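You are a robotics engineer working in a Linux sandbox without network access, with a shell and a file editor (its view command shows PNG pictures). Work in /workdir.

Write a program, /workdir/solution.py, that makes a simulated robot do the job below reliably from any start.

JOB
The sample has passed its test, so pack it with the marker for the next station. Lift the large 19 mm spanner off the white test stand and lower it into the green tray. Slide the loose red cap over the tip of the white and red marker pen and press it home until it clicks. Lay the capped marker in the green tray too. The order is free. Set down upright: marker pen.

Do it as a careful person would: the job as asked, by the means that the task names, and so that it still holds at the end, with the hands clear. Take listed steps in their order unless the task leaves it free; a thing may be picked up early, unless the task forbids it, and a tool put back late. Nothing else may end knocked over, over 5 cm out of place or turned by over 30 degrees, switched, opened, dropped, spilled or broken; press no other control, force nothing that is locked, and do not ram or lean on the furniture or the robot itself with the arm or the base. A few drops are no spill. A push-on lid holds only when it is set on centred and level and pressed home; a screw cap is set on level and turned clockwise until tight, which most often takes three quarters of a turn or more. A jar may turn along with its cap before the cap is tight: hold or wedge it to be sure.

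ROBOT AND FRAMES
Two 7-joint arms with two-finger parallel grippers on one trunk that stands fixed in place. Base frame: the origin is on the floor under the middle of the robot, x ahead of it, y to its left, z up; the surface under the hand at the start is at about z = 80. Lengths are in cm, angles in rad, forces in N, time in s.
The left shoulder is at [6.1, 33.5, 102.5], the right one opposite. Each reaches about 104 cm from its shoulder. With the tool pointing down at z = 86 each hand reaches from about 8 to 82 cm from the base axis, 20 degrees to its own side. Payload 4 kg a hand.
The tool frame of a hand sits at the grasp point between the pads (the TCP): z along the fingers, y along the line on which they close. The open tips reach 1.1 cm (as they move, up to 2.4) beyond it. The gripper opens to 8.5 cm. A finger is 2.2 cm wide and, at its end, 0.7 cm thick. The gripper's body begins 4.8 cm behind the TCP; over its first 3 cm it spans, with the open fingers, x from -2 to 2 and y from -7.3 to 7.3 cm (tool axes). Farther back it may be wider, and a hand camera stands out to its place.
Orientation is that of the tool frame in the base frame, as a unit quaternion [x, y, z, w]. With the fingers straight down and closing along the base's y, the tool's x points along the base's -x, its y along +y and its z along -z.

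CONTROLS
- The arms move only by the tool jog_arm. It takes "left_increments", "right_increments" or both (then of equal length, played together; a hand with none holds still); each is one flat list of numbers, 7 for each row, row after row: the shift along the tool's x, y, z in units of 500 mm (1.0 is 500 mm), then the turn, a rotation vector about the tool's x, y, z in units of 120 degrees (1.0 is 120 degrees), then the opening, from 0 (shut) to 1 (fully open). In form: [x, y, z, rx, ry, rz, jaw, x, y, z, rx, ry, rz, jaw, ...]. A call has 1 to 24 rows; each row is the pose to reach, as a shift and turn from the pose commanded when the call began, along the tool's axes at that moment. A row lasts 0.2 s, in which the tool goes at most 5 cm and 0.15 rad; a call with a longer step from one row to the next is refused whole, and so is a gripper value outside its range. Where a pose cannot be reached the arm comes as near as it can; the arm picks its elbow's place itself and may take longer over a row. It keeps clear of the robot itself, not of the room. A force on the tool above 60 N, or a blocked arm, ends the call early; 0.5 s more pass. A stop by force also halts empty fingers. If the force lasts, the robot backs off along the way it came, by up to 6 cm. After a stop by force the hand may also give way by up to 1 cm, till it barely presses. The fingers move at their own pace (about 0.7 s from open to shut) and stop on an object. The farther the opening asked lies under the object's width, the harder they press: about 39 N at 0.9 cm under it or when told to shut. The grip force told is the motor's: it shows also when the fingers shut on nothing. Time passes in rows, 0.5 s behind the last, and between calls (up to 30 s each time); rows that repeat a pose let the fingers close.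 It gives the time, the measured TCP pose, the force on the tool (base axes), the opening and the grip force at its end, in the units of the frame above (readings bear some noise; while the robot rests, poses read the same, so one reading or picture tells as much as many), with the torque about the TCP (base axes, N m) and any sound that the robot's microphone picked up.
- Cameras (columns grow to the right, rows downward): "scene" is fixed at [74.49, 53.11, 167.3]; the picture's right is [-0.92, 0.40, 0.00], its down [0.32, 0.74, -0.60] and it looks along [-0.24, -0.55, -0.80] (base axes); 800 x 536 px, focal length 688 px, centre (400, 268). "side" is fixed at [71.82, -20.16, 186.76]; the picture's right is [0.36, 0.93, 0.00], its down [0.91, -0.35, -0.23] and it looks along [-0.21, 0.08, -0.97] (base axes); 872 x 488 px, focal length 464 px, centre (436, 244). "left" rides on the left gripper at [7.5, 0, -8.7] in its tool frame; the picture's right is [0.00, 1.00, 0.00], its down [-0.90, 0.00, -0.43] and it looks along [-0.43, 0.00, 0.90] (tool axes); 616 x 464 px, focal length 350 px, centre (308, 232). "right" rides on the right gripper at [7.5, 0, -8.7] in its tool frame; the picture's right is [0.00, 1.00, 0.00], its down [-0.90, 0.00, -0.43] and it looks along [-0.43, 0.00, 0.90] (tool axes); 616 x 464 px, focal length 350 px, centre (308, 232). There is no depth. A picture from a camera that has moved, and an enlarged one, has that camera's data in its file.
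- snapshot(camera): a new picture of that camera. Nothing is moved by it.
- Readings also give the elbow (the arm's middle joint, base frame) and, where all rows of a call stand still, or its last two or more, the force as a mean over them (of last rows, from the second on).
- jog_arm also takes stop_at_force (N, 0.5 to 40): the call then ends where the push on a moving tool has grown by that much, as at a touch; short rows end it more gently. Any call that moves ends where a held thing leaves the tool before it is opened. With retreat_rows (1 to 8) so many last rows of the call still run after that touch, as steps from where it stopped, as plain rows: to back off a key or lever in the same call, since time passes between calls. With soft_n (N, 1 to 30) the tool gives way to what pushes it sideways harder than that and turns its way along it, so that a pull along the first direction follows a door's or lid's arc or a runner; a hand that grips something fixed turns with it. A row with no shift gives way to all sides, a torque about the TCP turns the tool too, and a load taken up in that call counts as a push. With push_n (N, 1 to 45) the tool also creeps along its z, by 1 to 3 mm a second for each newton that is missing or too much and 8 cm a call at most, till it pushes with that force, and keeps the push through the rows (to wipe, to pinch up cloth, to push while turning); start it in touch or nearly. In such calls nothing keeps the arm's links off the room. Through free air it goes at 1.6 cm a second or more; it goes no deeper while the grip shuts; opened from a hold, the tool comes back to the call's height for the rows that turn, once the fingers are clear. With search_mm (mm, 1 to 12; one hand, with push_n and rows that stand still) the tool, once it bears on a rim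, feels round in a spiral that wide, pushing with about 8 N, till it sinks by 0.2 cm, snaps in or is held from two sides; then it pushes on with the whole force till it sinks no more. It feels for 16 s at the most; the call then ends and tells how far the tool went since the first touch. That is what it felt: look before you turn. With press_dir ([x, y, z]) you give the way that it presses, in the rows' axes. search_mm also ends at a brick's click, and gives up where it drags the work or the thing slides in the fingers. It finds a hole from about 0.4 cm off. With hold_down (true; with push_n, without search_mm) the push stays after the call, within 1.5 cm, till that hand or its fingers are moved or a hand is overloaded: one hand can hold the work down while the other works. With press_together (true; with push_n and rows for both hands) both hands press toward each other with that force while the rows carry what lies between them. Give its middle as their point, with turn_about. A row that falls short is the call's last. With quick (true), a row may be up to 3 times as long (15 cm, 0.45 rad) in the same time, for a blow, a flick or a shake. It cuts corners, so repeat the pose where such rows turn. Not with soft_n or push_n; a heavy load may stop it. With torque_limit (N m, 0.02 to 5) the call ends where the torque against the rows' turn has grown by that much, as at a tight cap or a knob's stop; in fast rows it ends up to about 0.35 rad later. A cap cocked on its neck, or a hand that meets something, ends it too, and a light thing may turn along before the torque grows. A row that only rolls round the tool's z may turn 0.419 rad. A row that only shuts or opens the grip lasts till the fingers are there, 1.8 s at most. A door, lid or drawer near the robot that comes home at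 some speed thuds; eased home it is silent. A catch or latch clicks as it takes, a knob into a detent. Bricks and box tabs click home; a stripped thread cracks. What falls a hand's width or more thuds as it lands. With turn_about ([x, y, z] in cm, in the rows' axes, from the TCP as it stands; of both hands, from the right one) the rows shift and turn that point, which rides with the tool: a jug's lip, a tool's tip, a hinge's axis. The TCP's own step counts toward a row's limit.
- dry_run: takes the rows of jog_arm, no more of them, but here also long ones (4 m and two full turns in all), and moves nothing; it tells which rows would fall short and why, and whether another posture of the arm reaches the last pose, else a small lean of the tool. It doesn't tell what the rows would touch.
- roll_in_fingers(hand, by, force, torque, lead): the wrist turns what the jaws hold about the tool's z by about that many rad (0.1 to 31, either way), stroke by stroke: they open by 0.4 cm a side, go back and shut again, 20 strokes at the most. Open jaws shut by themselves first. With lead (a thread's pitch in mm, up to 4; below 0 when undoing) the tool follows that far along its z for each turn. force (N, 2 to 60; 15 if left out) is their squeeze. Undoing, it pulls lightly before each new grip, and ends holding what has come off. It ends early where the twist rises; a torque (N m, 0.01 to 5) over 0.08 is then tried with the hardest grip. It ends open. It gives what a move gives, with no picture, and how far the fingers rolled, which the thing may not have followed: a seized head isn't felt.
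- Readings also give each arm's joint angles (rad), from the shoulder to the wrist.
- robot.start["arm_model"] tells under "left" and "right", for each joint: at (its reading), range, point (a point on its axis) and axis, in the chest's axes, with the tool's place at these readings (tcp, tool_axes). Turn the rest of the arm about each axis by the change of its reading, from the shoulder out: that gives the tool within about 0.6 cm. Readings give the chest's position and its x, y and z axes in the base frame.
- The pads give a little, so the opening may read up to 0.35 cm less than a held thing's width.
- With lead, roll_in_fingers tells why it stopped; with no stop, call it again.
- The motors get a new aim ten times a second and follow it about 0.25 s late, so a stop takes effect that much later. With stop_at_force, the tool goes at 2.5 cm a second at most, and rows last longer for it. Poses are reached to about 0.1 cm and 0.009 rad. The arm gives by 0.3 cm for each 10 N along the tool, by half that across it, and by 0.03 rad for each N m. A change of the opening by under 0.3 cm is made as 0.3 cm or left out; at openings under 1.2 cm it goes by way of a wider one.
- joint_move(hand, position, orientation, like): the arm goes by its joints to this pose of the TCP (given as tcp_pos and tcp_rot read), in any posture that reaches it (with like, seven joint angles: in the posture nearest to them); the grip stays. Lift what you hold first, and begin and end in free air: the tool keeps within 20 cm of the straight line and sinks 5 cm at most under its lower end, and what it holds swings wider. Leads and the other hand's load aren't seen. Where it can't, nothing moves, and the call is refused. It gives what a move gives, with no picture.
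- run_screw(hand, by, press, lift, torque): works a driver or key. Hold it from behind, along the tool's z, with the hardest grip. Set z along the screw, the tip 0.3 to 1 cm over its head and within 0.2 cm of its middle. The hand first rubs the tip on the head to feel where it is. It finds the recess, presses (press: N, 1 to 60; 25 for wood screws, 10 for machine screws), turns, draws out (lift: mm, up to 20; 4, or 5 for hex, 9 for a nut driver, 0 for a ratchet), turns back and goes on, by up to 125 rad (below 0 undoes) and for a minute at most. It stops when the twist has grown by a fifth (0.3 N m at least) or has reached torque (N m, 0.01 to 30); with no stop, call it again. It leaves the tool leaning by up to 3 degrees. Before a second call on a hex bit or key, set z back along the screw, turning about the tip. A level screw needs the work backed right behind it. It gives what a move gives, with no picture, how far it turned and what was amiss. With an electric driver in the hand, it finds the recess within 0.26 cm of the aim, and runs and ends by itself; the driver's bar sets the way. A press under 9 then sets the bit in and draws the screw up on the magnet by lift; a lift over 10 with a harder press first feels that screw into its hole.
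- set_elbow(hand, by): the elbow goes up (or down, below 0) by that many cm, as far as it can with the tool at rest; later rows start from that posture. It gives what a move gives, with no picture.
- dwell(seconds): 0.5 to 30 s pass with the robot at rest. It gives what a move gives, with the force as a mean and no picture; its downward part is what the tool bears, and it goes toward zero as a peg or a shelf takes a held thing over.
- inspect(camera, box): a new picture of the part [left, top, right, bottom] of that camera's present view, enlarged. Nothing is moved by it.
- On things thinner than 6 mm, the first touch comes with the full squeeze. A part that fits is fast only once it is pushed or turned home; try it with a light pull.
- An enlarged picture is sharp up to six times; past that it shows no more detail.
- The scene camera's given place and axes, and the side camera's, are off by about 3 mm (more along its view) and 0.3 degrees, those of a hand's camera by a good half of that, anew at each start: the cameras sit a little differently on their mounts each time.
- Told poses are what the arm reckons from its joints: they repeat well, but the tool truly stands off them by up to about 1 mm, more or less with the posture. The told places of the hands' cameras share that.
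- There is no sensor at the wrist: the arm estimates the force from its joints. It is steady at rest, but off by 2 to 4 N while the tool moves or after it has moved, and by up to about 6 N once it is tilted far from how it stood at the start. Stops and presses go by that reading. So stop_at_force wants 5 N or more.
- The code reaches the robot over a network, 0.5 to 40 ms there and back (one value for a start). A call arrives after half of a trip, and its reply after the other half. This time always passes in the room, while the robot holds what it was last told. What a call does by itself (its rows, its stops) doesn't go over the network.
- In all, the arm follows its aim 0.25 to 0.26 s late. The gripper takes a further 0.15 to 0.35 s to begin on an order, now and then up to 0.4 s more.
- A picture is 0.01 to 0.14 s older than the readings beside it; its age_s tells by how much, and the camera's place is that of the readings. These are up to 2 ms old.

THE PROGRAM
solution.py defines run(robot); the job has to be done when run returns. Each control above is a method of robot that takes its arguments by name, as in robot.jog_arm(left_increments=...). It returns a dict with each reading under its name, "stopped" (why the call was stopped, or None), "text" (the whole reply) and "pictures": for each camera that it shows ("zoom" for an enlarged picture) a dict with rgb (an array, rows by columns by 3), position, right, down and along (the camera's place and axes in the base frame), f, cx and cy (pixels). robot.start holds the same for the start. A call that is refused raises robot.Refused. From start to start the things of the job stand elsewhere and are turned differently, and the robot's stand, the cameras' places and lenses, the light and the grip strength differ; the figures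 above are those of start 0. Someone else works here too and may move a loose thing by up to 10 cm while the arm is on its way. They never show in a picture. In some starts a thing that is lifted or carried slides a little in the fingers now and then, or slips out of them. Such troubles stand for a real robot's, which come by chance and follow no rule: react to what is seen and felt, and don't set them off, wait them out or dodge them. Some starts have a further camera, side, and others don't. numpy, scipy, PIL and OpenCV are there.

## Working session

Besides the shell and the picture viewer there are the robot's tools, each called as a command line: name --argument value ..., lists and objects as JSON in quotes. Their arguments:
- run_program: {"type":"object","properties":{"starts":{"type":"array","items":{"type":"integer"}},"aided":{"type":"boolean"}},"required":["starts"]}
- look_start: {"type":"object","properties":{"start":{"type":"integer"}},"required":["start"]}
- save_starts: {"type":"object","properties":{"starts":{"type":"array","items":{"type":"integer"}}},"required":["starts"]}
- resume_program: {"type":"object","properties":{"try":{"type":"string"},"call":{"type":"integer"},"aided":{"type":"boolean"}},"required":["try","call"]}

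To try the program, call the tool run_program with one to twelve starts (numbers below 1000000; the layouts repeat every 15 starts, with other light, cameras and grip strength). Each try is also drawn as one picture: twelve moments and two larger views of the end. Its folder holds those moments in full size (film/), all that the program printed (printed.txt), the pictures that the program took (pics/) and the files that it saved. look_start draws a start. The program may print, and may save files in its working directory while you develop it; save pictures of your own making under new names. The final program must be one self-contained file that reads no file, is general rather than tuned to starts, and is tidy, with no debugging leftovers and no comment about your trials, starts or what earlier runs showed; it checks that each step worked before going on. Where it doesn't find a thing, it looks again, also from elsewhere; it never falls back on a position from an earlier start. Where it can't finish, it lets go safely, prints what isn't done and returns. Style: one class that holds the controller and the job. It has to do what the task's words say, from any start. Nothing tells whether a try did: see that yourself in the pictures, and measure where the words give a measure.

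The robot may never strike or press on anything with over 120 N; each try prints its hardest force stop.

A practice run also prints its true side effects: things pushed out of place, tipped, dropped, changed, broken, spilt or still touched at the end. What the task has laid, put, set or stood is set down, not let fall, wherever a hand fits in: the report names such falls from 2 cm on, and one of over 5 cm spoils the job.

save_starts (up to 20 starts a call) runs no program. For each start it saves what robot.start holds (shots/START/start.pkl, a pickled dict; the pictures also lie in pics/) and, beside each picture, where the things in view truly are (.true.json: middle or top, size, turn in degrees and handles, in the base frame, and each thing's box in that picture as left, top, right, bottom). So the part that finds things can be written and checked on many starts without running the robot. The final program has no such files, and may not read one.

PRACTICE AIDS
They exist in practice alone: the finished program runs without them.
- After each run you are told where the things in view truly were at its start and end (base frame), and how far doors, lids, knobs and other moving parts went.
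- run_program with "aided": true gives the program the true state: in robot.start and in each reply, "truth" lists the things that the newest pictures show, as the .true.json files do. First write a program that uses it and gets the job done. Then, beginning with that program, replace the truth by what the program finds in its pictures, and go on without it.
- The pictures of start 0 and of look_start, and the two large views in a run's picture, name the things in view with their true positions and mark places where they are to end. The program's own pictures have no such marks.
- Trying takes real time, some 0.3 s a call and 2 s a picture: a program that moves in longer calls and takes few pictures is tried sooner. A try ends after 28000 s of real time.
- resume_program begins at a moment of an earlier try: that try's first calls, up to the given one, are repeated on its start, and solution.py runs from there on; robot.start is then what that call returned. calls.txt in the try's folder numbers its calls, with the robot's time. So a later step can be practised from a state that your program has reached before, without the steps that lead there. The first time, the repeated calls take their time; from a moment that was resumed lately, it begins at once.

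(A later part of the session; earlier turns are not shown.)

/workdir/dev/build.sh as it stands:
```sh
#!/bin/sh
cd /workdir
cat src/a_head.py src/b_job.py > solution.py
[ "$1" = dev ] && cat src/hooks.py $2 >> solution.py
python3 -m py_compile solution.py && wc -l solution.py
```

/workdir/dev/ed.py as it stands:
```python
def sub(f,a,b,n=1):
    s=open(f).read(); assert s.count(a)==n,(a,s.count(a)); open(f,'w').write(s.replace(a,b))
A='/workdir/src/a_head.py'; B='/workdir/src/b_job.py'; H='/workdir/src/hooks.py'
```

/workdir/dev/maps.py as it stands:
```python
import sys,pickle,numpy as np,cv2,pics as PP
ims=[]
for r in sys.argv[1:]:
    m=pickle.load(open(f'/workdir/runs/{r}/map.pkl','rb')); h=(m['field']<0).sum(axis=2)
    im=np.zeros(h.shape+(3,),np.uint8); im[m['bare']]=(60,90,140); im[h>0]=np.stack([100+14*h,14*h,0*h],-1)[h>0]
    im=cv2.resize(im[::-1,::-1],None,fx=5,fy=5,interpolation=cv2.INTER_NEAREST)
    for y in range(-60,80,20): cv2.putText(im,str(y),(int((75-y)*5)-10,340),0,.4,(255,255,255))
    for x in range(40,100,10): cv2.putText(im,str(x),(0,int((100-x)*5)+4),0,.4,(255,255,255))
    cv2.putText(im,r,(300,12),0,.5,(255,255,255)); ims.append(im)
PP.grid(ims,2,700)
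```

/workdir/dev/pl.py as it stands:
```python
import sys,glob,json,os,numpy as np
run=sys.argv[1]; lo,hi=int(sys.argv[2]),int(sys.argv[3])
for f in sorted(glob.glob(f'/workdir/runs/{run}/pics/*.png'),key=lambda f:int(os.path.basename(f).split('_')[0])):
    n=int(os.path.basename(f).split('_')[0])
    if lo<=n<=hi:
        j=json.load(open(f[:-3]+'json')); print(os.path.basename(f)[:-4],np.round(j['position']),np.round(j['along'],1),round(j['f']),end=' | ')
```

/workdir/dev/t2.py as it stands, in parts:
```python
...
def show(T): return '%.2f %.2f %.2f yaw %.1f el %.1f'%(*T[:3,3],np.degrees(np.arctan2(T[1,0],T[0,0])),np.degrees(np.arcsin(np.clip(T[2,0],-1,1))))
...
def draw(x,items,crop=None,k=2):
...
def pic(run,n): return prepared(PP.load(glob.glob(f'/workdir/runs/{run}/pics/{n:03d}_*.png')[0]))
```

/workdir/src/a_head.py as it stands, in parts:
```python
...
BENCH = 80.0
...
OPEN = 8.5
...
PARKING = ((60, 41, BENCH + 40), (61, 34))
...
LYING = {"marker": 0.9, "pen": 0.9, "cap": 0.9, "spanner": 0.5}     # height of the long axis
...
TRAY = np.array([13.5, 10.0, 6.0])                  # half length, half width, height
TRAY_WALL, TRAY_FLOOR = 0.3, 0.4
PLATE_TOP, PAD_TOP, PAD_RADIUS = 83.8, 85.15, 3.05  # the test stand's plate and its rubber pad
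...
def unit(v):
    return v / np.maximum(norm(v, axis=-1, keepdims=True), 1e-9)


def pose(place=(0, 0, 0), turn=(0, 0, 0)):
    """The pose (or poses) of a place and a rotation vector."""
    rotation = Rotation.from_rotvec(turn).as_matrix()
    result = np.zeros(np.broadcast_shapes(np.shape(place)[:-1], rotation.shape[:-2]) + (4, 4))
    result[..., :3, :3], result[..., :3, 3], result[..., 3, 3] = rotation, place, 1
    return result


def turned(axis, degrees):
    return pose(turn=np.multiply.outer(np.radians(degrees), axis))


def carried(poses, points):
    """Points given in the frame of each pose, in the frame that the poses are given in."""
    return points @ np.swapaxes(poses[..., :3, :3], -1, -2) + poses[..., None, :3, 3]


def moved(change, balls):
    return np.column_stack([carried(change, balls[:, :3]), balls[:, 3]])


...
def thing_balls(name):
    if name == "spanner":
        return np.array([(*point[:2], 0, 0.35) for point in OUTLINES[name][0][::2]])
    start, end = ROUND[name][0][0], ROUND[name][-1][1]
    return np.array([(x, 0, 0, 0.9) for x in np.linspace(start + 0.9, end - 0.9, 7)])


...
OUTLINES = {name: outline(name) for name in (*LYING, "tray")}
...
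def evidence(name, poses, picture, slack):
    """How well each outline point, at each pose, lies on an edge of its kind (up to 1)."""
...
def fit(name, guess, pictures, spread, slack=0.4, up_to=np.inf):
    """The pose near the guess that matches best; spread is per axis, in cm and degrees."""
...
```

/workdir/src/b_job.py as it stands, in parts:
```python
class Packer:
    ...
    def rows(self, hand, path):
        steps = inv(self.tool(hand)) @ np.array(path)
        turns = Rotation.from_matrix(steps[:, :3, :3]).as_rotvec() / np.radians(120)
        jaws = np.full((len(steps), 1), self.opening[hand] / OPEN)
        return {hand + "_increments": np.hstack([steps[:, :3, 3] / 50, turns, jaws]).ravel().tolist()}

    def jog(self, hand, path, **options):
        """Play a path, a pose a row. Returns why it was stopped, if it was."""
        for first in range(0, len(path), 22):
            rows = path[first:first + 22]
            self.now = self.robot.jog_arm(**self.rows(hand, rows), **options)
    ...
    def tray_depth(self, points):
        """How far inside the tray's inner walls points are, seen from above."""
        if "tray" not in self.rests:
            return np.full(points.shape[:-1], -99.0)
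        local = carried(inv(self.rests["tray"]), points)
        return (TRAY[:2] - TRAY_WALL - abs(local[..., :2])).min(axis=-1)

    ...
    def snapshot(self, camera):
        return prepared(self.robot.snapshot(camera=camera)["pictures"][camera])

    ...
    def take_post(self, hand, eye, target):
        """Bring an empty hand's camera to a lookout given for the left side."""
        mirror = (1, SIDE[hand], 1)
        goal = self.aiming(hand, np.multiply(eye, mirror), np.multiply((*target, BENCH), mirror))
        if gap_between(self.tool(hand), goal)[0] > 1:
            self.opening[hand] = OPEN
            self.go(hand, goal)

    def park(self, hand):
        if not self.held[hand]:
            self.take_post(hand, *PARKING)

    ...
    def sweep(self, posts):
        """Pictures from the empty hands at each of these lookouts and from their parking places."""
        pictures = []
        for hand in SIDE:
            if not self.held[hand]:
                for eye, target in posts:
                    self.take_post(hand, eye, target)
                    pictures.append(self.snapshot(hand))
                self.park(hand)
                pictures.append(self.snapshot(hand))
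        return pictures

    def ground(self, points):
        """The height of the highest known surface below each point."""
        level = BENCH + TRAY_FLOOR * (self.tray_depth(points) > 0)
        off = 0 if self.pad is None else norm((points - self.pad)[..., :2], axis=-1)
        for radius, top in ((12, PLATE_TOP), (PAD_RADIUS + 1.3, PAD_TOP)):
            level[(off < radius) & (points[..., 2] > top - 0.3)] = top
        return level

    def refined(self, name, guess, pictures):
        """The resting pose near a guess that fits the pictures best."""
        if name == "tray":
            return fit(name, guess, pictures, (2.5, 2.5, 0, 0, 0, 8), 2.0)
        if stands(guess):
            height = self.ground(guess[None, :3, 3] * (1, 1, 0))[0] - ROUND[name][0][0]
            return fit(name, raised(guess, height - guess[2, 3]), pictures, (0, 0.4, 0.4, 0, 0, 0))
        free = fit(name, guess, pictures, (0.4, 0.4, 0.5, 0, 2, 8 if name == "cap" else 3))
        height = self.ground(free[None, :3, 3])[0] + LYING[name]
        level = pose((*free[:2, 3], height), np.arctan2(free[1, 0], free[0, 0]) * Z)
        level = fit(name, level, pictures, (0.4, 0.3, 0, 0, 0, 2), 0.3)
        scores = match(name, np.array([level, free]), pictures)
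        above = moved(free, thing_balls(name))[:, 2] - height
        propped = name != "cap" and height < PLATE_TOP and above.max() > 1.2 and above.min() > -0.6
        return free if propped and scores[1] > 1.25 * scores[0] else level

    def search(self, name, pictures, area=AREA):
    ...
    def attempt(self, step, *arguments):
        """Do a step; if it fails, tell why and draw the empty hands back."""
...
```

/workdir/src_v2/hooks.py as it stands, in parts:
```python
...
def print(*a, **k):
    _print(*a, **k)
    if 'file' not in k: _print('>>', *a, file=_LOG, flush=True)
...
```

```bash
cd /workdir/dev; python3 - <<'E'
from t2 import *
x=pic('016_start13',141)
print(x['position'],x['along'],x['f'])
T=pose((58.15,-0.68,80.5))@turned(Z,-90); F=pose((58.2,-2.21,83.49))@turned(Z,-89.7)@turned(Y,-3.2)
a=draw(x,[('spanner',T)],k=2); b=draw(x,[('spanner',F)],k=2)
from PIL import Image
Image.fromarray(np.hstack([a[:,400:850],b[:,400:850]])).save('m.png')
for P in (T,F):
    ev=evidence('spanner',P[None],x,0.1)[0]; parts=OUTLINES['spanner'][3]
    print(np.round([np.nanmean(ev[parts==i]) for i in range(parts.max()+1)],2))
E
```

```text
Traceback (most recent call last):
  File "<stdin>", line 2, in <module>
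  File "/workdir/dev/t2.py", line 51, in pic
    def pic(run,n): return prepared(PP.load(glob.glob(f'/workdir/runs/{run}/pics/{n:03d}_*.png')[0]))
                                            ~~~~~~~~~~~~~~~~~~~~~~~~~~~~~~~~~~~~~~~~~~~~~~~~~~~~^^^
IndexError: list index out of range
```

View /workdir/dev/m.png

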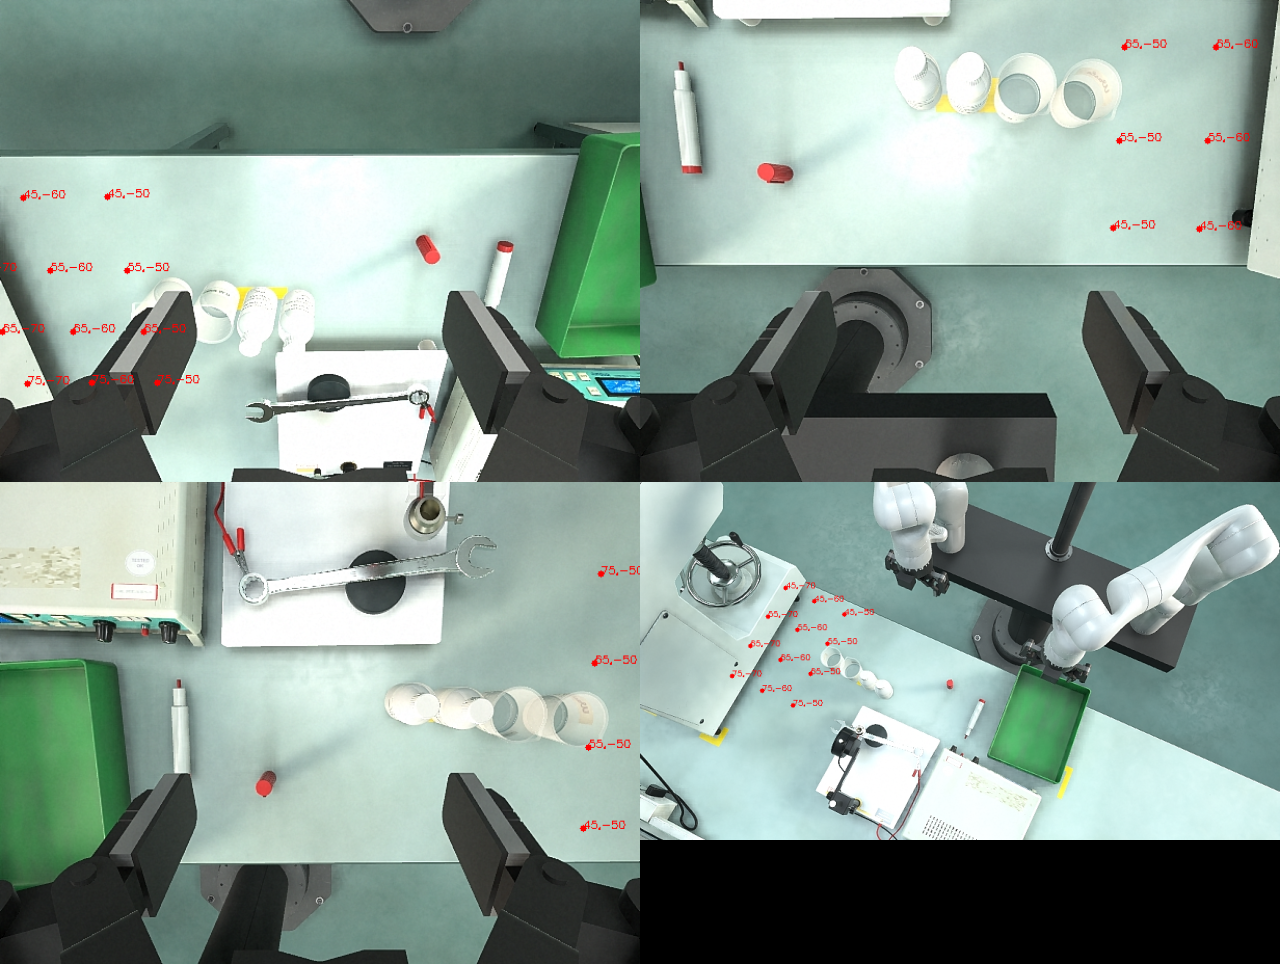

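```bash
cd /workdir/dev; python3 pl.py 016_start13 110 150; ls ../runs/016_start13/pics | wc -l
```

```text
111_right [ 76. -14. 105.] [ 0.3 -0.5 -0.8] 350 | 113_right [ 78. -15.  98.] [ 0.3 -0.5 -0.8] 350 | 124_zoom [ 60.  41. 120.] [ 0.  -0.2 -1. ] 759 | 125_right [56. 12. 92.] [ 0.2 -0.6 -0.8] 350 | 140_left [ 58.  -8. 103.] [-0.   0.4 -0.9] 350 | 144_left [ 58.  -8. 105.] [ 0.   0.4 -0.9] 350 | 148_left [ 58.  -8. 103.] [ 0.   0.4 -0.9] 350 | 136
```

```bash
cd /workdir/dev; python3 - <<'E'
from t2 import *
x=pic('016_start13',140)
print(x['position'],x['along'],x['f'])
T=pose((58.15,-0.68,80.5))@turned(Z,-90); F=fit('spanner',T,[x],(0.4,0.4,0.5,0,2,3)); print(show(F))
a=draw(x,[('spanner',T)],k=2); b=draw(x,[('spanner',F)],k=2); c=draw(x,[],k=2)
from PIL import Image
Image.fromarray(np.hstack([a[:,450:800],b[:,450:800],c[:,450:800]])).save('m.png')
for P in (T,F):
    ev=evidence('spanner',P[None],x,0.1)[0]; parts=OUTLINES['spanner'][3]
    print(np.round([np.nanmean(ev[parts==i]) for i in range(parts.max()+1)],2))
E
```

```text
[ 58.04  -8.49 103.2 ] [-0.0045  0.4311 -0.9024] 350.1
58.20 -1.01 81.10 yaw -89.7 el -1.1
[0.47 0.59 0.2  0.52 0.53 0.21 0.32 0.37 0.32 0.26 0.13]
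[0.48 0.59 0.39 0.5  0.61 0.48 0.48 0.52 0.39 0.52 0.33]
```

View /workdir/dev/m.png

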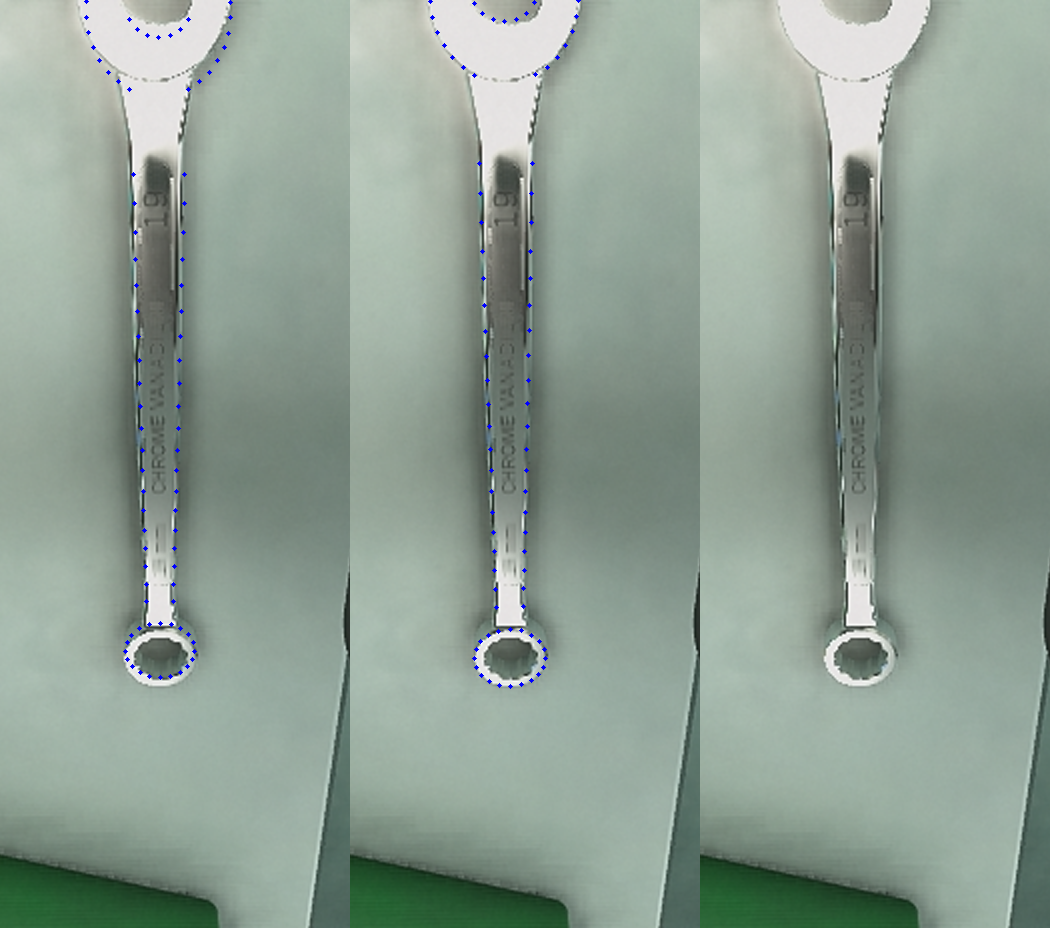

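```bash
cd /workdir/dev; python3 - <<'E'
from ed import *
sub(B,'''        turns = Rotation.from_matrix(steps[:, :3, :3]).as_rotvec() / np.radians(120)
        jaws = np.full((len(steps), 1), self.opening[hand] / OPEN)
        return {hand + "_increments": np.hstack([steps[:, :3, 3] / 50, turns, jaws]).ravel().tolist()}
''','''        turns = Rotation.from_matrix(steps[:, :3, :3]).as_rotvec()
        for before, turn in zip(turns, turns[1:]):
            if norm(turn - before) > np.pi:     # keep counting past a half turn
                turn -= 2 * np.pi * unit(turn)
        jaws = np.full((len(steps), 1), self.opening[hand] / OPEN)
        rows = np.hstack([steps[:, :3, 3] / 50, turns / np.radians(120), jaws])
        return {hand + "_increments": rows.ravel().tolist()}
''')
sub(B,'''        level = BENCH + TRAY_FLOOR * (self.tray_depth(points) > 0)
        off = 0 if self.pad is None else norm((points - self.pad)[..., :2], axis=-1)
        for radius, top in ((12, PLATE_TOP), (PAD_RADIUS + 1.3, PAD_TOP)):
            level[(off < radius) & (points[..., 2] > top - 0.3)] = top
        return level
''','''        depth = self.tray_depth(points)
        level = BENCH + TRAY_FLOOR * (depth > 0)
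        off = 0 if self.pad is None else norm((points - self.pad)[..., :2], axis=-1)
        for top, over in ((PLATE_TOP, off < 12), (PAD_TOP, off < PAD_RADIUS + 1.3),
                          (BENCH + TRAY[2], abs(depth + TRAY_WALL / 2) < 0.8)):
            level[over & (points[..., 2] > top - 0.3)] = top
        return level
''')
sub(B,'''        above = moved(free, thing_balls(name))[:, 2] - height
        propped = name != "cap" and height < PLATE_TOP and above.max() > 1.2 and above.min() > -0.6
        return free if propped and scores[1] > 1.25 * scores[0] else level
''','''        points = carried(free, thing_balls(name)[:, :3])
        borne = abs((points[:, 2] - self.ground(points)).min() - LYING[name]) < 0.8
        propped = name != "cap" and borne and abs(points[:, 2] - height).max() > 2
        return free if propped and scores[1] > 1.25 * scores[0] else level
''')
sub(B,'''                for eye, target in posts:
                    self.take_post(hand, eye, target)
                    pictures.append(self.snapshot(hand))
                self.park(hand)
                pictures.append(self.snapshot(hand))
''','''                for eye, target in (*posts, PARKING):
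                    self.attempt(self.take_post, hand, eye, target)
                    pictures.append(self.snapshot(hand))
''')
E
./build.sh dev; python3 maps.py 016_start10 016_start11 016_start13
```

```text
1336 solution.py
```

View /workdir/dev/m.png

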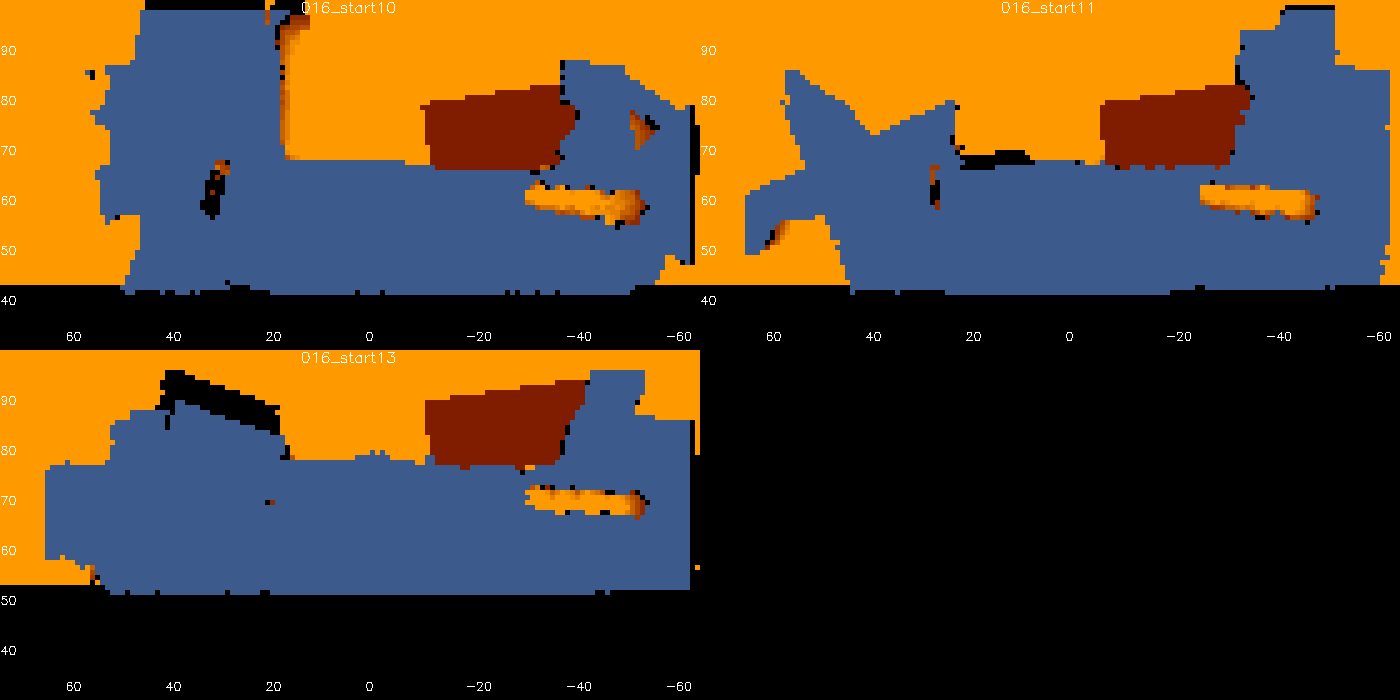

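run_program --starts '[16,18,20,23,27,29]' --aided true

```text
start 16: the program ran to its end; ended at 246 s after 141 calls; force stops 0; side effects: none; picture: runs/017_start16/film.png
truly, at the start (base frame, cm): spanner middle [83.2, -17.9, 85.6], turned -82.0 degrees; pass tray top [69.2, 46.3, 80.4], turned -10.0 degrees; marker pen middle [66.9, 3.1, 80.9], turned -90.0 degrees; marker cap middle [60.9, -7.0, 82.2], turned -90.0 degrees; bottle cap middle [70.2, -23.0, 88.8], turned -123.0 degrees; bottle cap middle [69.7, -28.0, 88.8], turned -98.0 degrees; nickel electrolyte bottle middle [70.2, -23.0, 84.7], turned -123.0 degrees; chrome electrolyte bottle middle [69.7, -28.0, 84.7], turned -98.0 degrees; stop key middle [78.7, 15.0, 87.9], slid to -0.0 (shut 0.0, open 0.2); save key middle [78.4, 15.0, 85.7], slid to -0.0 (shut 0.0, open 0.2); list key middle [78.5, 11.3, 87.9], slid to -0.0 (shut 0.0, open 0.2); water beaker middle [69.0, -33.4, 83.1], turned -138.0 degrees; start key middle [78.3, 13.1, 85.7], slid to -0.0 (shut 0.0, open 0.2); mode key middle [78.3, 11.3, 85.7], slid to -0.0 (shut 0.0, open 0.2); left tilt foot middle [78.4, 25.5, 81.9], turned to -0.0 degrees (shut 0.0, open 95.0); end point knob middle [77.5, 8.1, 86.3], turned to 0.0 degrees (shut -60.0, open 60.0)
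truly, at the end (base frame, cm): spanner middle [69.1, 46.4, 80.9], turned 22.0 degrees; pass tray top [69.2, 46.3, 80.4], turned -10.0 degrees; marker pen middle [60.7, 53.5, 86.3], turned -81.0 degrees; marker cap middle [60.8, 53.6, 91.4], turned 125.0 degrees; bottle cap middle [69.7, -28.0, 88.8], turned -98.0 degrees; waste beaker middle [68.5, -39.6, 83.1], turned -140.0 degrees; bottle cap middle [70.2, -23.0, 88.8], turned -123.0 degrees; water beaker middle [69.0, -33.4, 83.1], turned -138.0 degrees; chrome electrolyte bottle middle [69.7, -28.0, 84.7], turned -98.0 degrees; pass tray middle [69.2, 46.3, 83.0], turned -10.0 degrees; anvil middle [62.8, -70.0, 112.9], slid to -0.0 (shut -3.0, open 3.5); handwheel middle [62.4, -70.0, 100.9], turned to -0.0 degrees (shut -1350.0, open 1560.0); nickel electrolyte bottle middle [70.2, -23.0, 84.7], turned -123.0 degrees; test cell middle [86.3, -20.4, 97.1], slid to -0.2 (shut -0.2, open 0.4); left tilt foot middle [78.4, 25.5, 81.9], turned to -0.0 degrees (shut 0.0, open 95.0); rubber pad middle [82.5, -18.8, 84.5], turned -90.0 degrees
truly, parts that move: stop key slides from 0 (shut) to 2 (open) mm: -0 at the start, -0 to -0 on the way, -0 at the end; save key slides from 0 (shut) to 2 (open) mm: -0 at the start, -0 to -0 on the way, -0 at the end; list key slides from 0 (shut) to 2 (open) mm: -0 at the start, -0 to -0 on the way, -0 at the end; start key slides from 0 (shut) to 2 (open) mm: -0 at the start, -0 to -0 on the way, -0 at the end; mode key slides from 0 (shut) to 2 (open) mm: -0 at the start, -0 to -0 on the way, -0 at the end; left tilt foot turns from 0 (shut) to 95 (open) degrees: -0 at the start, -0 to -0 on the way, -0 at the end; end point knob turns from -60 (shut) to 60 (open) degrees: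 0 at the start, 0 to 0 on the way, 0 at the end; reset button slides from 0 (shut) to 2 (open) mm: -0 at the start, -0 to -0 on the way, -0 at the end
Done.
calls 141 pictures 31 time 245.9

start 18: the program ran to its end; ended at 256 s after 147 calls; force stops 0; side effects: none; picture: runs/017_start18/film.png
truly, at the start (base frame, cm): spanner middle [78.2, -17.9, 85.6], turned -82.0 degrees; pass tray top [55.9, 38.4, 80.4], turned -71.0 degrees; marker pen middle [61.9, 3.1, 80.9], turned -90.0 degrees; anvil middle [57.8, -70.0, 112.9], slid to -0.0 (shut -3.0, open 3.5); handwheel middle [57.4, -70.0, 100.9], turned to -0.0 degrees (shut -1350.0, open 1560.0); pass tray middle [55.9, 38.4, 83.0], turned -71.0 degrees; stop key middle [73.7, 15.0, 87.9], slid to -0.0 (shut 0.0, open 0.2); list key middle [73.5, 11.3, 87.9], slid to -0.0 (shut 0.0, open 0.2); save key middle [73.4, 15.0, 85.7], slid to -0.0 (shut 0.0, open 0.2); start key middle [73.3, 13.1, 85.7], slid to -0.0 (shut 0.0, open 0.2); end point knob middle [72.5, 8.1, 86.3], turned to 0.0 degrees (shut -60.0, open 60.0); mode key middle [73.3, 11.3, 85.7], slid to -0.0 (shut 0.0, open 0.2); marker cap middle [55.9, -7.0, 82.2], turned -90.0 degrees; left tilt foot middle [73.4, 25.5, 81.9], turned to -0.0 degrees (shut 0.0, open 95.0); balance knob middle [72.4, 1.7, 86.5], turned to 0.0 degrees (shut -120.0, open 120.0); waste beaker middle [63.5, -39.6, 83.1], turned -140.0 degrees
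truly, at the end (base frame, cm): spanner middle [55.9, 37.5, 80.9], turned -38.0 degrees; pass tray top [55.9, 38.4, 80.4], turned -71.0 degrees; marker pen middle [58.3, 49.5, 86.3], turned -50.0 degrees; marker cap middle [58.3, 49.6, 91.4], turned 172.0 degrees; bottle cap middle [64.7, -28.0, 88.8], turned -98.0 degrees; bottle cap middle [65.2, -23.0, 88.8], turned -123.0 degrees; waste beaker middle [63.5, -39.6, 83.1], turned -140.0 degrees; pass tray middle [55.9, 38.4, 83.0], turned -71.0 degrees; water beaker middle [64.0, -33.4, 83.1], turned -138.0 degrees; chrome electrolyte bottle middle [64.7, -28.0, 84.7], turned -98.0 degrees; anvil middle [57.8, -70.0, 112.9], slid to -0.0 (shut -3.0, open 3.5); nickel electrolyte bottle middle [65.2, -23.0, 84.7], turned -123.0 degrees; handwheel middle [57.4, -70.0, 100.9], turned to -0.0 degrees (shut -1350.0, open 1560.0); test cell middle [81.3, -20.4, 97.1], slid to -0.2 (shut -0.2, open 0.4); left tilt foot middle [73.4, 25.5, 81.9], turned to -0.0 degrees (shut 0.0, open 95.0); stop key middle [73.7, 15.0, 87.9], slid to -0.0 (shut 0.0, open 0.2)
truly, parts that move: anvil slides from -30 (shut) to 35 (open) mm: -0 at the start, -0 to -0 on the way, -0 at the end; handwheel turns from -1350 (shut) to 1560 (open) degrees: -0 at the start, -0 to -0 on the way, -0 at the end; stop key slides from 0 (shut) to 2 (open) mm: -0 at the start, -0 to -0 on the way, -0 at the end; list key slides from 0 (shut) to 2 (open) mm: -0 at the start, -0 to -0 on the way, -0 at the end; save key slides from 0 (shut) to 2 (open) mm: -0 at the start, -0 to -0 on the way, -0 at the end; start key slides from 0 (shut) to 2 (open) mm: -0 at the start, -0 to -0 on the way, -0 at the end; end point knob turns from -60 (shut) to 60 (open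) degrees: 0 at the start, 0 to 0 on the way, 0 at the end; mode key slides from 0 (shut) to 2 (open) mm: -0 at the start, -0 to -0 on the way, -0 at the end
Done.
calls 147 pictures 34 time 256.3

start 20: the program ran to its end; ended at 891 s after 521 calls; force stops 0; side effects: spanner was dropped, not set down; picture: runs/017_start20/film.png
truly, at the start (base frame, cm): spanner middle [78.2, -22.9, 85.6], turned -82.0 degrees; pass tray top [60.7, 17.7, 80.4], turned 91.0 degrees; marker pen middle [61.9, -1.9, 80.9], turned -90.0 degrees; bottle cap middle [65.2, -28.0, 88.8], turned -123.0 degrees; bottle cap middle [64.7, -33.0, 88.8], turned -98.0 degrees; nickel electrolyte bottle middle [65.2, -28.0, 84.7], turned -123.0 degrees; chrome electrolyte bottle middle [64.7, -33.0, 84.7], turned -98.0 degrees; marker cap middle [55.9, -12.0, 82.2], turned -90.0 degrees; water beaker middle [64.0, -38.4, 83.1], turned -138.0 degrees; waste beaker middle [63.5, -44.6, 83.1], turned -140.0 degrees; test cell middle [81.3, -25.4, 97.1], slid to -0.2 (shut -0.2, open 0.4); rubber pad middle [77.5, -23.8, 84.5], turned -90.0 degrees; balance knob middle [72.4, -3.3, 86.5], turned to 0.0 degrees (shut -120.0, open 120.0); test head middle [87.0, -23.7, 101.9], slid to 9.0 (shut 0.0, open 10.0); right tilt foot middle [72.7, -4.3, 81.9], turned to -0.0 degrees (shut 0.0, open 95.0); pass tray middle [60.7, 17.7, 83.0], turned 91.0 degrees
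truly, at the end (base frame, cm): spanner middle [69.1, -14.0, 80.5], turned -93.0 degrees; pass tray top [60.7, 17.7, 80.4], turned 91.0 degrees; marker pen middle [67.0, 27.8, 86.3], turned 2.0 degrees; bottle cap middle [64.7, -33.0, 88.8], turned -98.0 degrees; bottle cap middle [64.3, -28.4, 88.8], turned -106.0 degrees; chrome electrolyte bottle middle [64.7, -33.0, 84.7], turned -98.0 degrees; water beaker middle [64.0, -38.4, 83.1], turned -138.0 degrees; waste beaker middle [63.5, -44.6, 83.1], turned -140.0 degrees; nickel electrolyte bottle middle [64.3, -28.4, 84.7], turned -106.0 degrees; marker cap middle [67.1, 27.8, 91.4], turned 64.0 degrees; test cell middle [81.3, -25.4, 97.1], slid to -0.2 (shut -0.2, open 0.4); stop key middle [73.7, 10.0, 87.9], slid to -0.0 (shut 0.0, open 0.2); list key middle [73.5, 6.3, 87.9], slid to -0.0 (shut 0.0, open 0.2); save key middle [73.4, 10.0, 85.7], slid to -0.0 (shut 0.0, open 0.2); start key middle [73.3, 8.1, 85.7], slid to -0.0 (shut 0.0, open 0.2); pass tray middle [60.7, 17.7, 83.0], turned 91.0 degrees
truly, parts that move: test cell slides from -2 (shut) to 4 (open) mm: -2 at the start, -2 to -2 on the way, -2 at the end; balance knob turns from -120 (shut) to 120 (open) degrees: 0 at the start, 0 to 0 on the way, 0 at the end; test head slides from 0 (shut) to 100 (open) mm: 90 at the start, 89.9 to 90 on the way, 89.9 at the end; right tilt foot turns from 0 (shut) to 95 (open) degrees: -0 at the start, -0 to -0 on the way, -0 at the end; stop key slides from 0 (shut) to 2 (open) mm: -0 at the start, -0 to -0 on the way, -0 at the end; list key slides from 0 (shut) to 2 (open) mm: -0 at the start, -0 to -0 on the way, -0 at the end; save key slides from 0 (shut) to 2 (open) mm: -0 at the start, -0 to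 -0 on the way, -0 at the end; start key slides from 0 (shut) to 2 (open) mm: -0 at the start, -0 to -0 on the way, -0 at the end
Setback: the cap slipped out of the left hand.
Setback: the spanner slipped out of the right hand.
Setback: the fingers met something on their way to the spanner.
Setback: the fingers met something on their way to the spanner.
Setback: the spanner isn't found at rest.
Setback: the fingers met something on their way to the spanner.
Setback: the spanner isn't found at rest.
Setback: the spanner isn't found at rest.
Setback: the fingers met something on their way to the spanner.
Setback: the spanner isn't found at rest.
Setback: the fingers met something on their way to the spanner.
Setback: the spanner isn't found at rest.
Setback: the fingers met something on their way to the spanner.
Setback: the spanner isn't found at rest.
Setback: the spanner isn't found at rest.
Setback: the fingers met something on their way to the spanner.
Setback: the spanner isn't found at rest.
Setback: the fingers met something on their way to the spanner.
Setback: the spanner isn't found at rest.
Traceback (most recent call last):
  File "solution.py", line 1334, in run
    try: Packer(spy).work()
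         ~~~~~~~~~~~~~~~~^^
  File "solution.py", line 1252, in work
    self.attempt(self.check_tray)
    ~~~~~~~~~~~~^^^^^^^^^^^^^^^^^
  File "solution.py", line 1227, in attempt
    step(*arguments)
    ~~~~^^^^^^^^^^^^
  File "solution.py", line 1219, in check_tray
    pictures = self.look(middle, 22)
  File "solution.py", line 694, in look
    pictures.append(prepared(self.robot.inspect(camera=hand, box=box)["pictures"]["zoom"]))
                             ~~~~~~~~~~~~~~~~~~^^^^^^^^^^^^^^^^^^^^^^
  File "solution.py", line 1286, in call
    if s.n > 520: raise SystemError('too many calls')
                  ^^^^^^^^^^^^^^^^^^^^^^^^^^^^^^^^^^^
SystemError: too many calls

calls 521 pictures 130 time 891.2

start 23: the program ran to its end; ended at 235 s after 136 calls; force stops 0; side effects: none; picture: runs/017_start23/film.png
truly, at the start (base frame, cm): spanner middle [73.2, -27.9, 85.6], turned -82.0 degrees; pass tray top [51.6, 24.6, 80.4], turned -99.0 degrees; marker pen middle [56.9, -6.9, 80.9], turned -90.0 degrees; bottle cap middle [60.2, -33.0, 88.8], turned -123.0 degrees; bottle cap middle [59.7, -38.0, 88.8], turned -98.0 degrees; marker cap middle [50.9, -17.0, 82.2], turned -90.0 degrees; nickel electrolyte bottle middle [60.2, -33.0, 84.7], turned -123.0 degrees; chrome electrolyte bottle middle [59.7, -38.0, 84.7], turned -98.0 degrees; test cell middle [76.3, -30.4, 97.1], slid to -0.2 (shut -0.2, open 0.4); water beaker middle [59.0, -43.4, 83.1], turned -138.0 degrees; pass tray middle [51.6, 24.6, 83.0], turned -99.0 degrees; stop key middle [68.7, 5.0, 87.9], slid to -0.0 (shut 0.0, open 0.2); rubber pad middle [72.5, -28.8, 84.5], turned -90.0 degrees; list key middle [68.5, 1.3, 87.9], slid to -0.0 (shut 0.0, open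 0.2); balance knob middle [67.4, -8.3, 86.5], turned to 0.0 degrees (shut -120.0, open 120.0); save key middle [68.4, 5.0, 85.7], slid to -0.0 (shut 0.0, open 0.2)
truly, at the end (base frame, cm): spanner middle [51.7, 24.8, 80.9], turned -132.0 degrees; pass tray top [51.6, 24.6, 80.4], turned -99.0 degrees; marker pen middle [47.1, 34.7, 86.3], turned 11.0 degrees; bottle cap middle [59.7, -38.0, 88.8], turned -98.0 degrees; marker cap middle [47.0, 34.8, 91.4], turned -127.0 degrees; bottle cap middle [60.2, -33.0, 88.8], turned -123.0 degrees; test cell middle [76.3, -30.4, 97.1], slid to -0.2 (shut -0.2, open 0.4); chrome electrolyte bottle middle [59.7, -38.0, 84.7], turned -98.0 degrees; nickel electrolyte bottle middle [60.2, -33.0, 84.7], turned -123.0 degrees; water beaker middle [59.0, -43.4, 83.1], turned -138.0 degrees; test head middle [82.0, -28.7, 101.9], slid to 9.0 (shut 0.0, open 10.0); waste beaker middle [58.5, -49.6, 83.1], turned -140.0 degrees; rubber pad middle [72.5, -28.8, 84.5], turned -90.0 degrees; pass tray middle [51.6, 24.6, 83.0], turned -99.0 degrees; test stand middle [79.1, -24.7, 94.4], turned -90.0 degrees; left tilt foot middle [68.4, 15.5, 81.9], turned to -0.0 degrees (shut 0.0, open 95.0)
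truly, parts that move: test cell slides from -2 (shut) to 4 (open) mm: -2 at the start, -2 to -2 on the way, -2 at the end; stop key slides from 0 (shut) to 2 (open) mm: -0 at the start, -0 to -0 on the way, -0 at the end; list key slides from 0 (shut) to 2 (open) mm: -0 at the start, -0 to -0 on the way, -0 at the end; balance knob turns from -120 (shut) to 120 (open) degrees: 0 at the start, 0 to 0 on the way, 0 at the end; save key slides from 0 (shut) to 2 (open) mm: -0 at the start, -0 to -0 on the way, -0 at the end; start key slides from 0 (shut) to 2 (open) mm: -0 at the start, -0 to -0 on the way, -0 at the end; mode key slides from 0 (shut) to 2 (open) mm: -0 at the start, -0 to -0 on the way, -0 at the end; end point knob turns from -60 (shut) to 60 (open) degrees: 0 at the start, 0 to 0 on the way, 0 at the end
Done.
calls 136 pictures 30 time 235.1

start 27: the program ran to its end; ended at 289 s after 166 calls; force stops 0; side effects: none; picture: runs/017_start27/film.png
truly, at the start (base frame, cm): spanner middle [78.2, -22.9, 85.6], turned -82.0 degrees; pass tray top [62.5, 34.2, 80.4], turned -176.0 degrees; marker pen middle [61.9, -1.9, 80.9], turned -90.0 degrees; pass tray middle [62.5, 34.2, 83.0], turned -176.0 degrees; marker cap middle [55.9, -12.0, 82.2], turned -90.0 degrees; bottle cap middle [65.2, -28.0, 88.8], turned -123.0 degrees; stop key middle [73.7, 10.0, 87.9], slid to -0.0 (shut 0.0, open 0.2); left tilt foot middle [73.4, 20.5, 81.9], turned to -0.0 degrees (shut 0.0, open 95.0); bottle cap middle [64.7, -33.0, 88.8], turned -98.0 degrees; save key middle [73.4, 10.0, 85.7], slid to -0.0 (shut 0.0, open 0.2); start key middle [73.3, 8.1, 85.7], slid to -0.0 (shut 0.0, open 0.2); nickel electrolyte bottle middle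 [65.2, -28.0, 84.7], turned -123.0 degrees; end point knob middle [72.5, 3.1, 86.3], turned to 0.0 degrees (shut -60.0, open 60.0); chrome electrolyte bottle middle [64.7, -33.0, 84.7], turned -98.0 degrees; water beaker middle [64.0, -38.4, 83.1], turned -138.0 degrees; balance knob middle [72.4, -3.3, 86.5], turned to 0.0 degrees (shut -120.0, open 120.0)
truly, at the end (base frame, cm): spanner middle [62.7, 34.2, 80.9], turned -144.0 degrees; pass tray top [62.6, 34.2, 80.4], turned -176.0 degrees; marker pen middle [52.3, 39.7, 86.3], turned -24.0 degrees; marker cap middle [52.3, 39.8, 91.4], turned -176.0 degrees; bottle cap middle [64.7, -33.0, 88.8], turned -98.0 degrees; bottle cap middle [65.2, -28.0, 88.8], turned -123.0 degrees; chrome electrolyte bottle middle [64.7, -33.0, 84.7], turned -98.0 degrees; water beaker middle [64.0, -38.4, 83.1], turned -138.0 degrees; waste beaker middle [63.5, -44.6, 83.1], turned -140.0 degrees; pass tray middle [62.6, 34.2, 83.0], turned -176.0 degrees; nickel electrolyte bottle middle [65.2, -28.0, 84.7], turned -123.0 degrees; test cell middle [81.3, -25.4, 97.1], slid to -0.2 (shut -0.2, open 0.4); test head middle [87.0, -23.7, 101.9], slid to 9.0 (shut 0.0, open 10.0); rubber pad middle [77.5, -23.8, 84.5], turned -90.0 degrees; left tilt foot middle [73.4, 20.5, 81.9], turned to -0.0 degrees (shut 0.0, open 95.0); pipette plunger middle [76.0, 60.8, 81.5], slid to -0.0 (shut 0.0, open 1.5)
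truly, parts that move: stop key slides from 0 (shut) to 2 (open) mm: -0 at the start, -0 to -0 on the way, -0 at the end; left tilt foot turns from 0 (shut) to 95 (open) degrees: -0 at the start, -0 to -0 on the way, -0 at the end; save key slides from 0 (shut) to 2 (open) mm: -0 at the start, -0 to -0 on the way, -0 at the end; start key slides from 0 (shut) to 2 (open) mm: -0 at the start, -0 to -0 on the way, -0 at the end; end point knob turns from -60 (shut) to 60 (open) degrees: 0 at the start, 0 to 0 on the way, 0 at the end; balance knob turns from -120 (shut) to 120 (open) degrees: 0 at the start, 0 to 0 on the way, 0 at the end; right tilt foot turns from 0 (shut) to 95 (open) degrees: -0 at the start, -0 to -0 on the way, -0 at the end; list key slides from 0 (shut) to 2 (open) mm: -0 at the start, -0 to -0 on the way, -0 at the end
Setback: the spanner slipped out of the right hand.
Setback: the spanner slipped out of the right hand.
Setback: the spanner slipped out of the right hand.
Done.
calls 166 pictures 37 time 289.0

start 29: the program ran to its end; ended at 253 s after 142 calls; force stops 0; side effects: none; picture: runs/017_start29/film.png
truly, at the start (base frame, cm): spanner middle [78.2, -27.9, 85.6], turned -82.0 degrees; pass tray top [66.0, 35.0, 80.4], turned -95.0 degrees; marker pen middle [61.9, -6.9, 80.9], turned -90.0 degrees; marker cap middle [55.9, -17.0, 82.2], turned -90.0 degrees; bottle cap middle [65.2, -33.0, 88.8], turned -123.0 degrees; bottle cap middle [64.7, -38.0, 88.8], turned -98.0 degrees; nickel electrolyte bottle middle [65.2, -33.0, 84.7], turned -123.0 degrees; chrome electrolyte bottle middle [64.7, -38.0, 84.7], turned -98.0 degrees; stop key middle [73.7, 5.0, 87.9], slid to -0.0 (shut 0.0,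 open 0.2); list key middle [73.5, 1.3, 87.9], slid to -0.0 (shut 0.0, open 0.2); save key middle [73.4, 5.0, 85.7], slid to -0.0 (shut 0.0, open 0.2); start key middle [73.3, 3.1, 85.7], slid to -0.0 (shut 0.0, open 0.2); balance knob middle [72.4, -8.3, 86.5], turned to 0.0 degrees (shut -120.0, open 120.0); mode key middle [73.3, 1.3, 85.7], slid to -0.0 (shut 0.0, open 0.2); end point knob middle [72.5, -1.9, 86.3], turned to 0.0 degrees (shut -60.0, open 60.0); water beaker middle [64.0, -43.4, 83.1], turned -138.0 degrees
truly, at the end (base frame, cm): spanner middle [66.2, 35.5, 80.9], turned -127.0 degrees; pass tray top [66.0, 35.0, 80.4], turned -95.0 degrees; marker pen middle [60.3, 45.4, 86.3], turned -8.0 degrees; marker cap middle [60.4, 45.5, 91.4], turned 131.0 degrees; bottle cap middle [64.7, -38.0, 88.8], turned -98.0 degrees; bottle cap middle [65.2, -33.0, 88.8], turned -123.0 degrees; chrome electrolyte bottle middle [64.7, -38.0, 84.7], turned -98.0 degrees; nickel electrolyte bottle middle [65.2, -33.0, 84.7], turned -123.0 degrees; water beaker middle [64.0, -43.4, 83.1], turned -138.0 degrees; test cell middle [81.3, -30.4, 97.1], slid to -0.2 (shut -0.2, open 0.4); waste beaker middle [63.5, -49.6, 83.1], turned -140.0 degrees; pass tray middle [66.0, 35.0, 83.0], turned -95.0 degrees; test head middle [87.0, -28.7, 101.9], slid to 9.0 (shut 0.0, open 10.0); rubber pad middle [77.5, -28.8, 84.5], turned -90.0 degrees; pipette plunger middle [76.0, 55.8, 81.5], slid to -0.0 (shut 0.0, open 1.5); left tilt foot middle [73.4, 15.5, 81.9], turned to -0.0 degrees (shut 0.0, open 95.0)
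truly, parts that move: stop key slides from 0 (shut) to 2 (open) mm: -0 at the start, -0 to -0 on the way, -0 at the end; list key slides from 0 (shut) to 2 (open) mm: -0 at the start, -0 to -0 on the way, -0 at the end; save key slides from 0 (shut) to 2 (open) mm: -0 at the start, -0 to -0 on the way, -0 at the end; start key slides from 0 (shut) to 2 (open) mm: -0 at the start, -0 to -0 on the way, -0 at the end; balance knob turns from -120 (shut) to 120 (open) degrees: 0 at the start, 0 to 0 on the way, 0 at the end; mode key slides from 0 (shut) to 2 (open) mm: -0 at the start, -0 to -0 on the way, -0 at the end; end point knob turns from -60 (shut) to 60 (open) degrees: 0 at the start, 0 to 0 on the way, 0 at the end; left tilt foot turns from 0 (shut) to 95 (open) degrees: -0 at the start, -0 to -0 on the way, -0 at the end
Done.
calls 142 pictures 32 time 253.3
```

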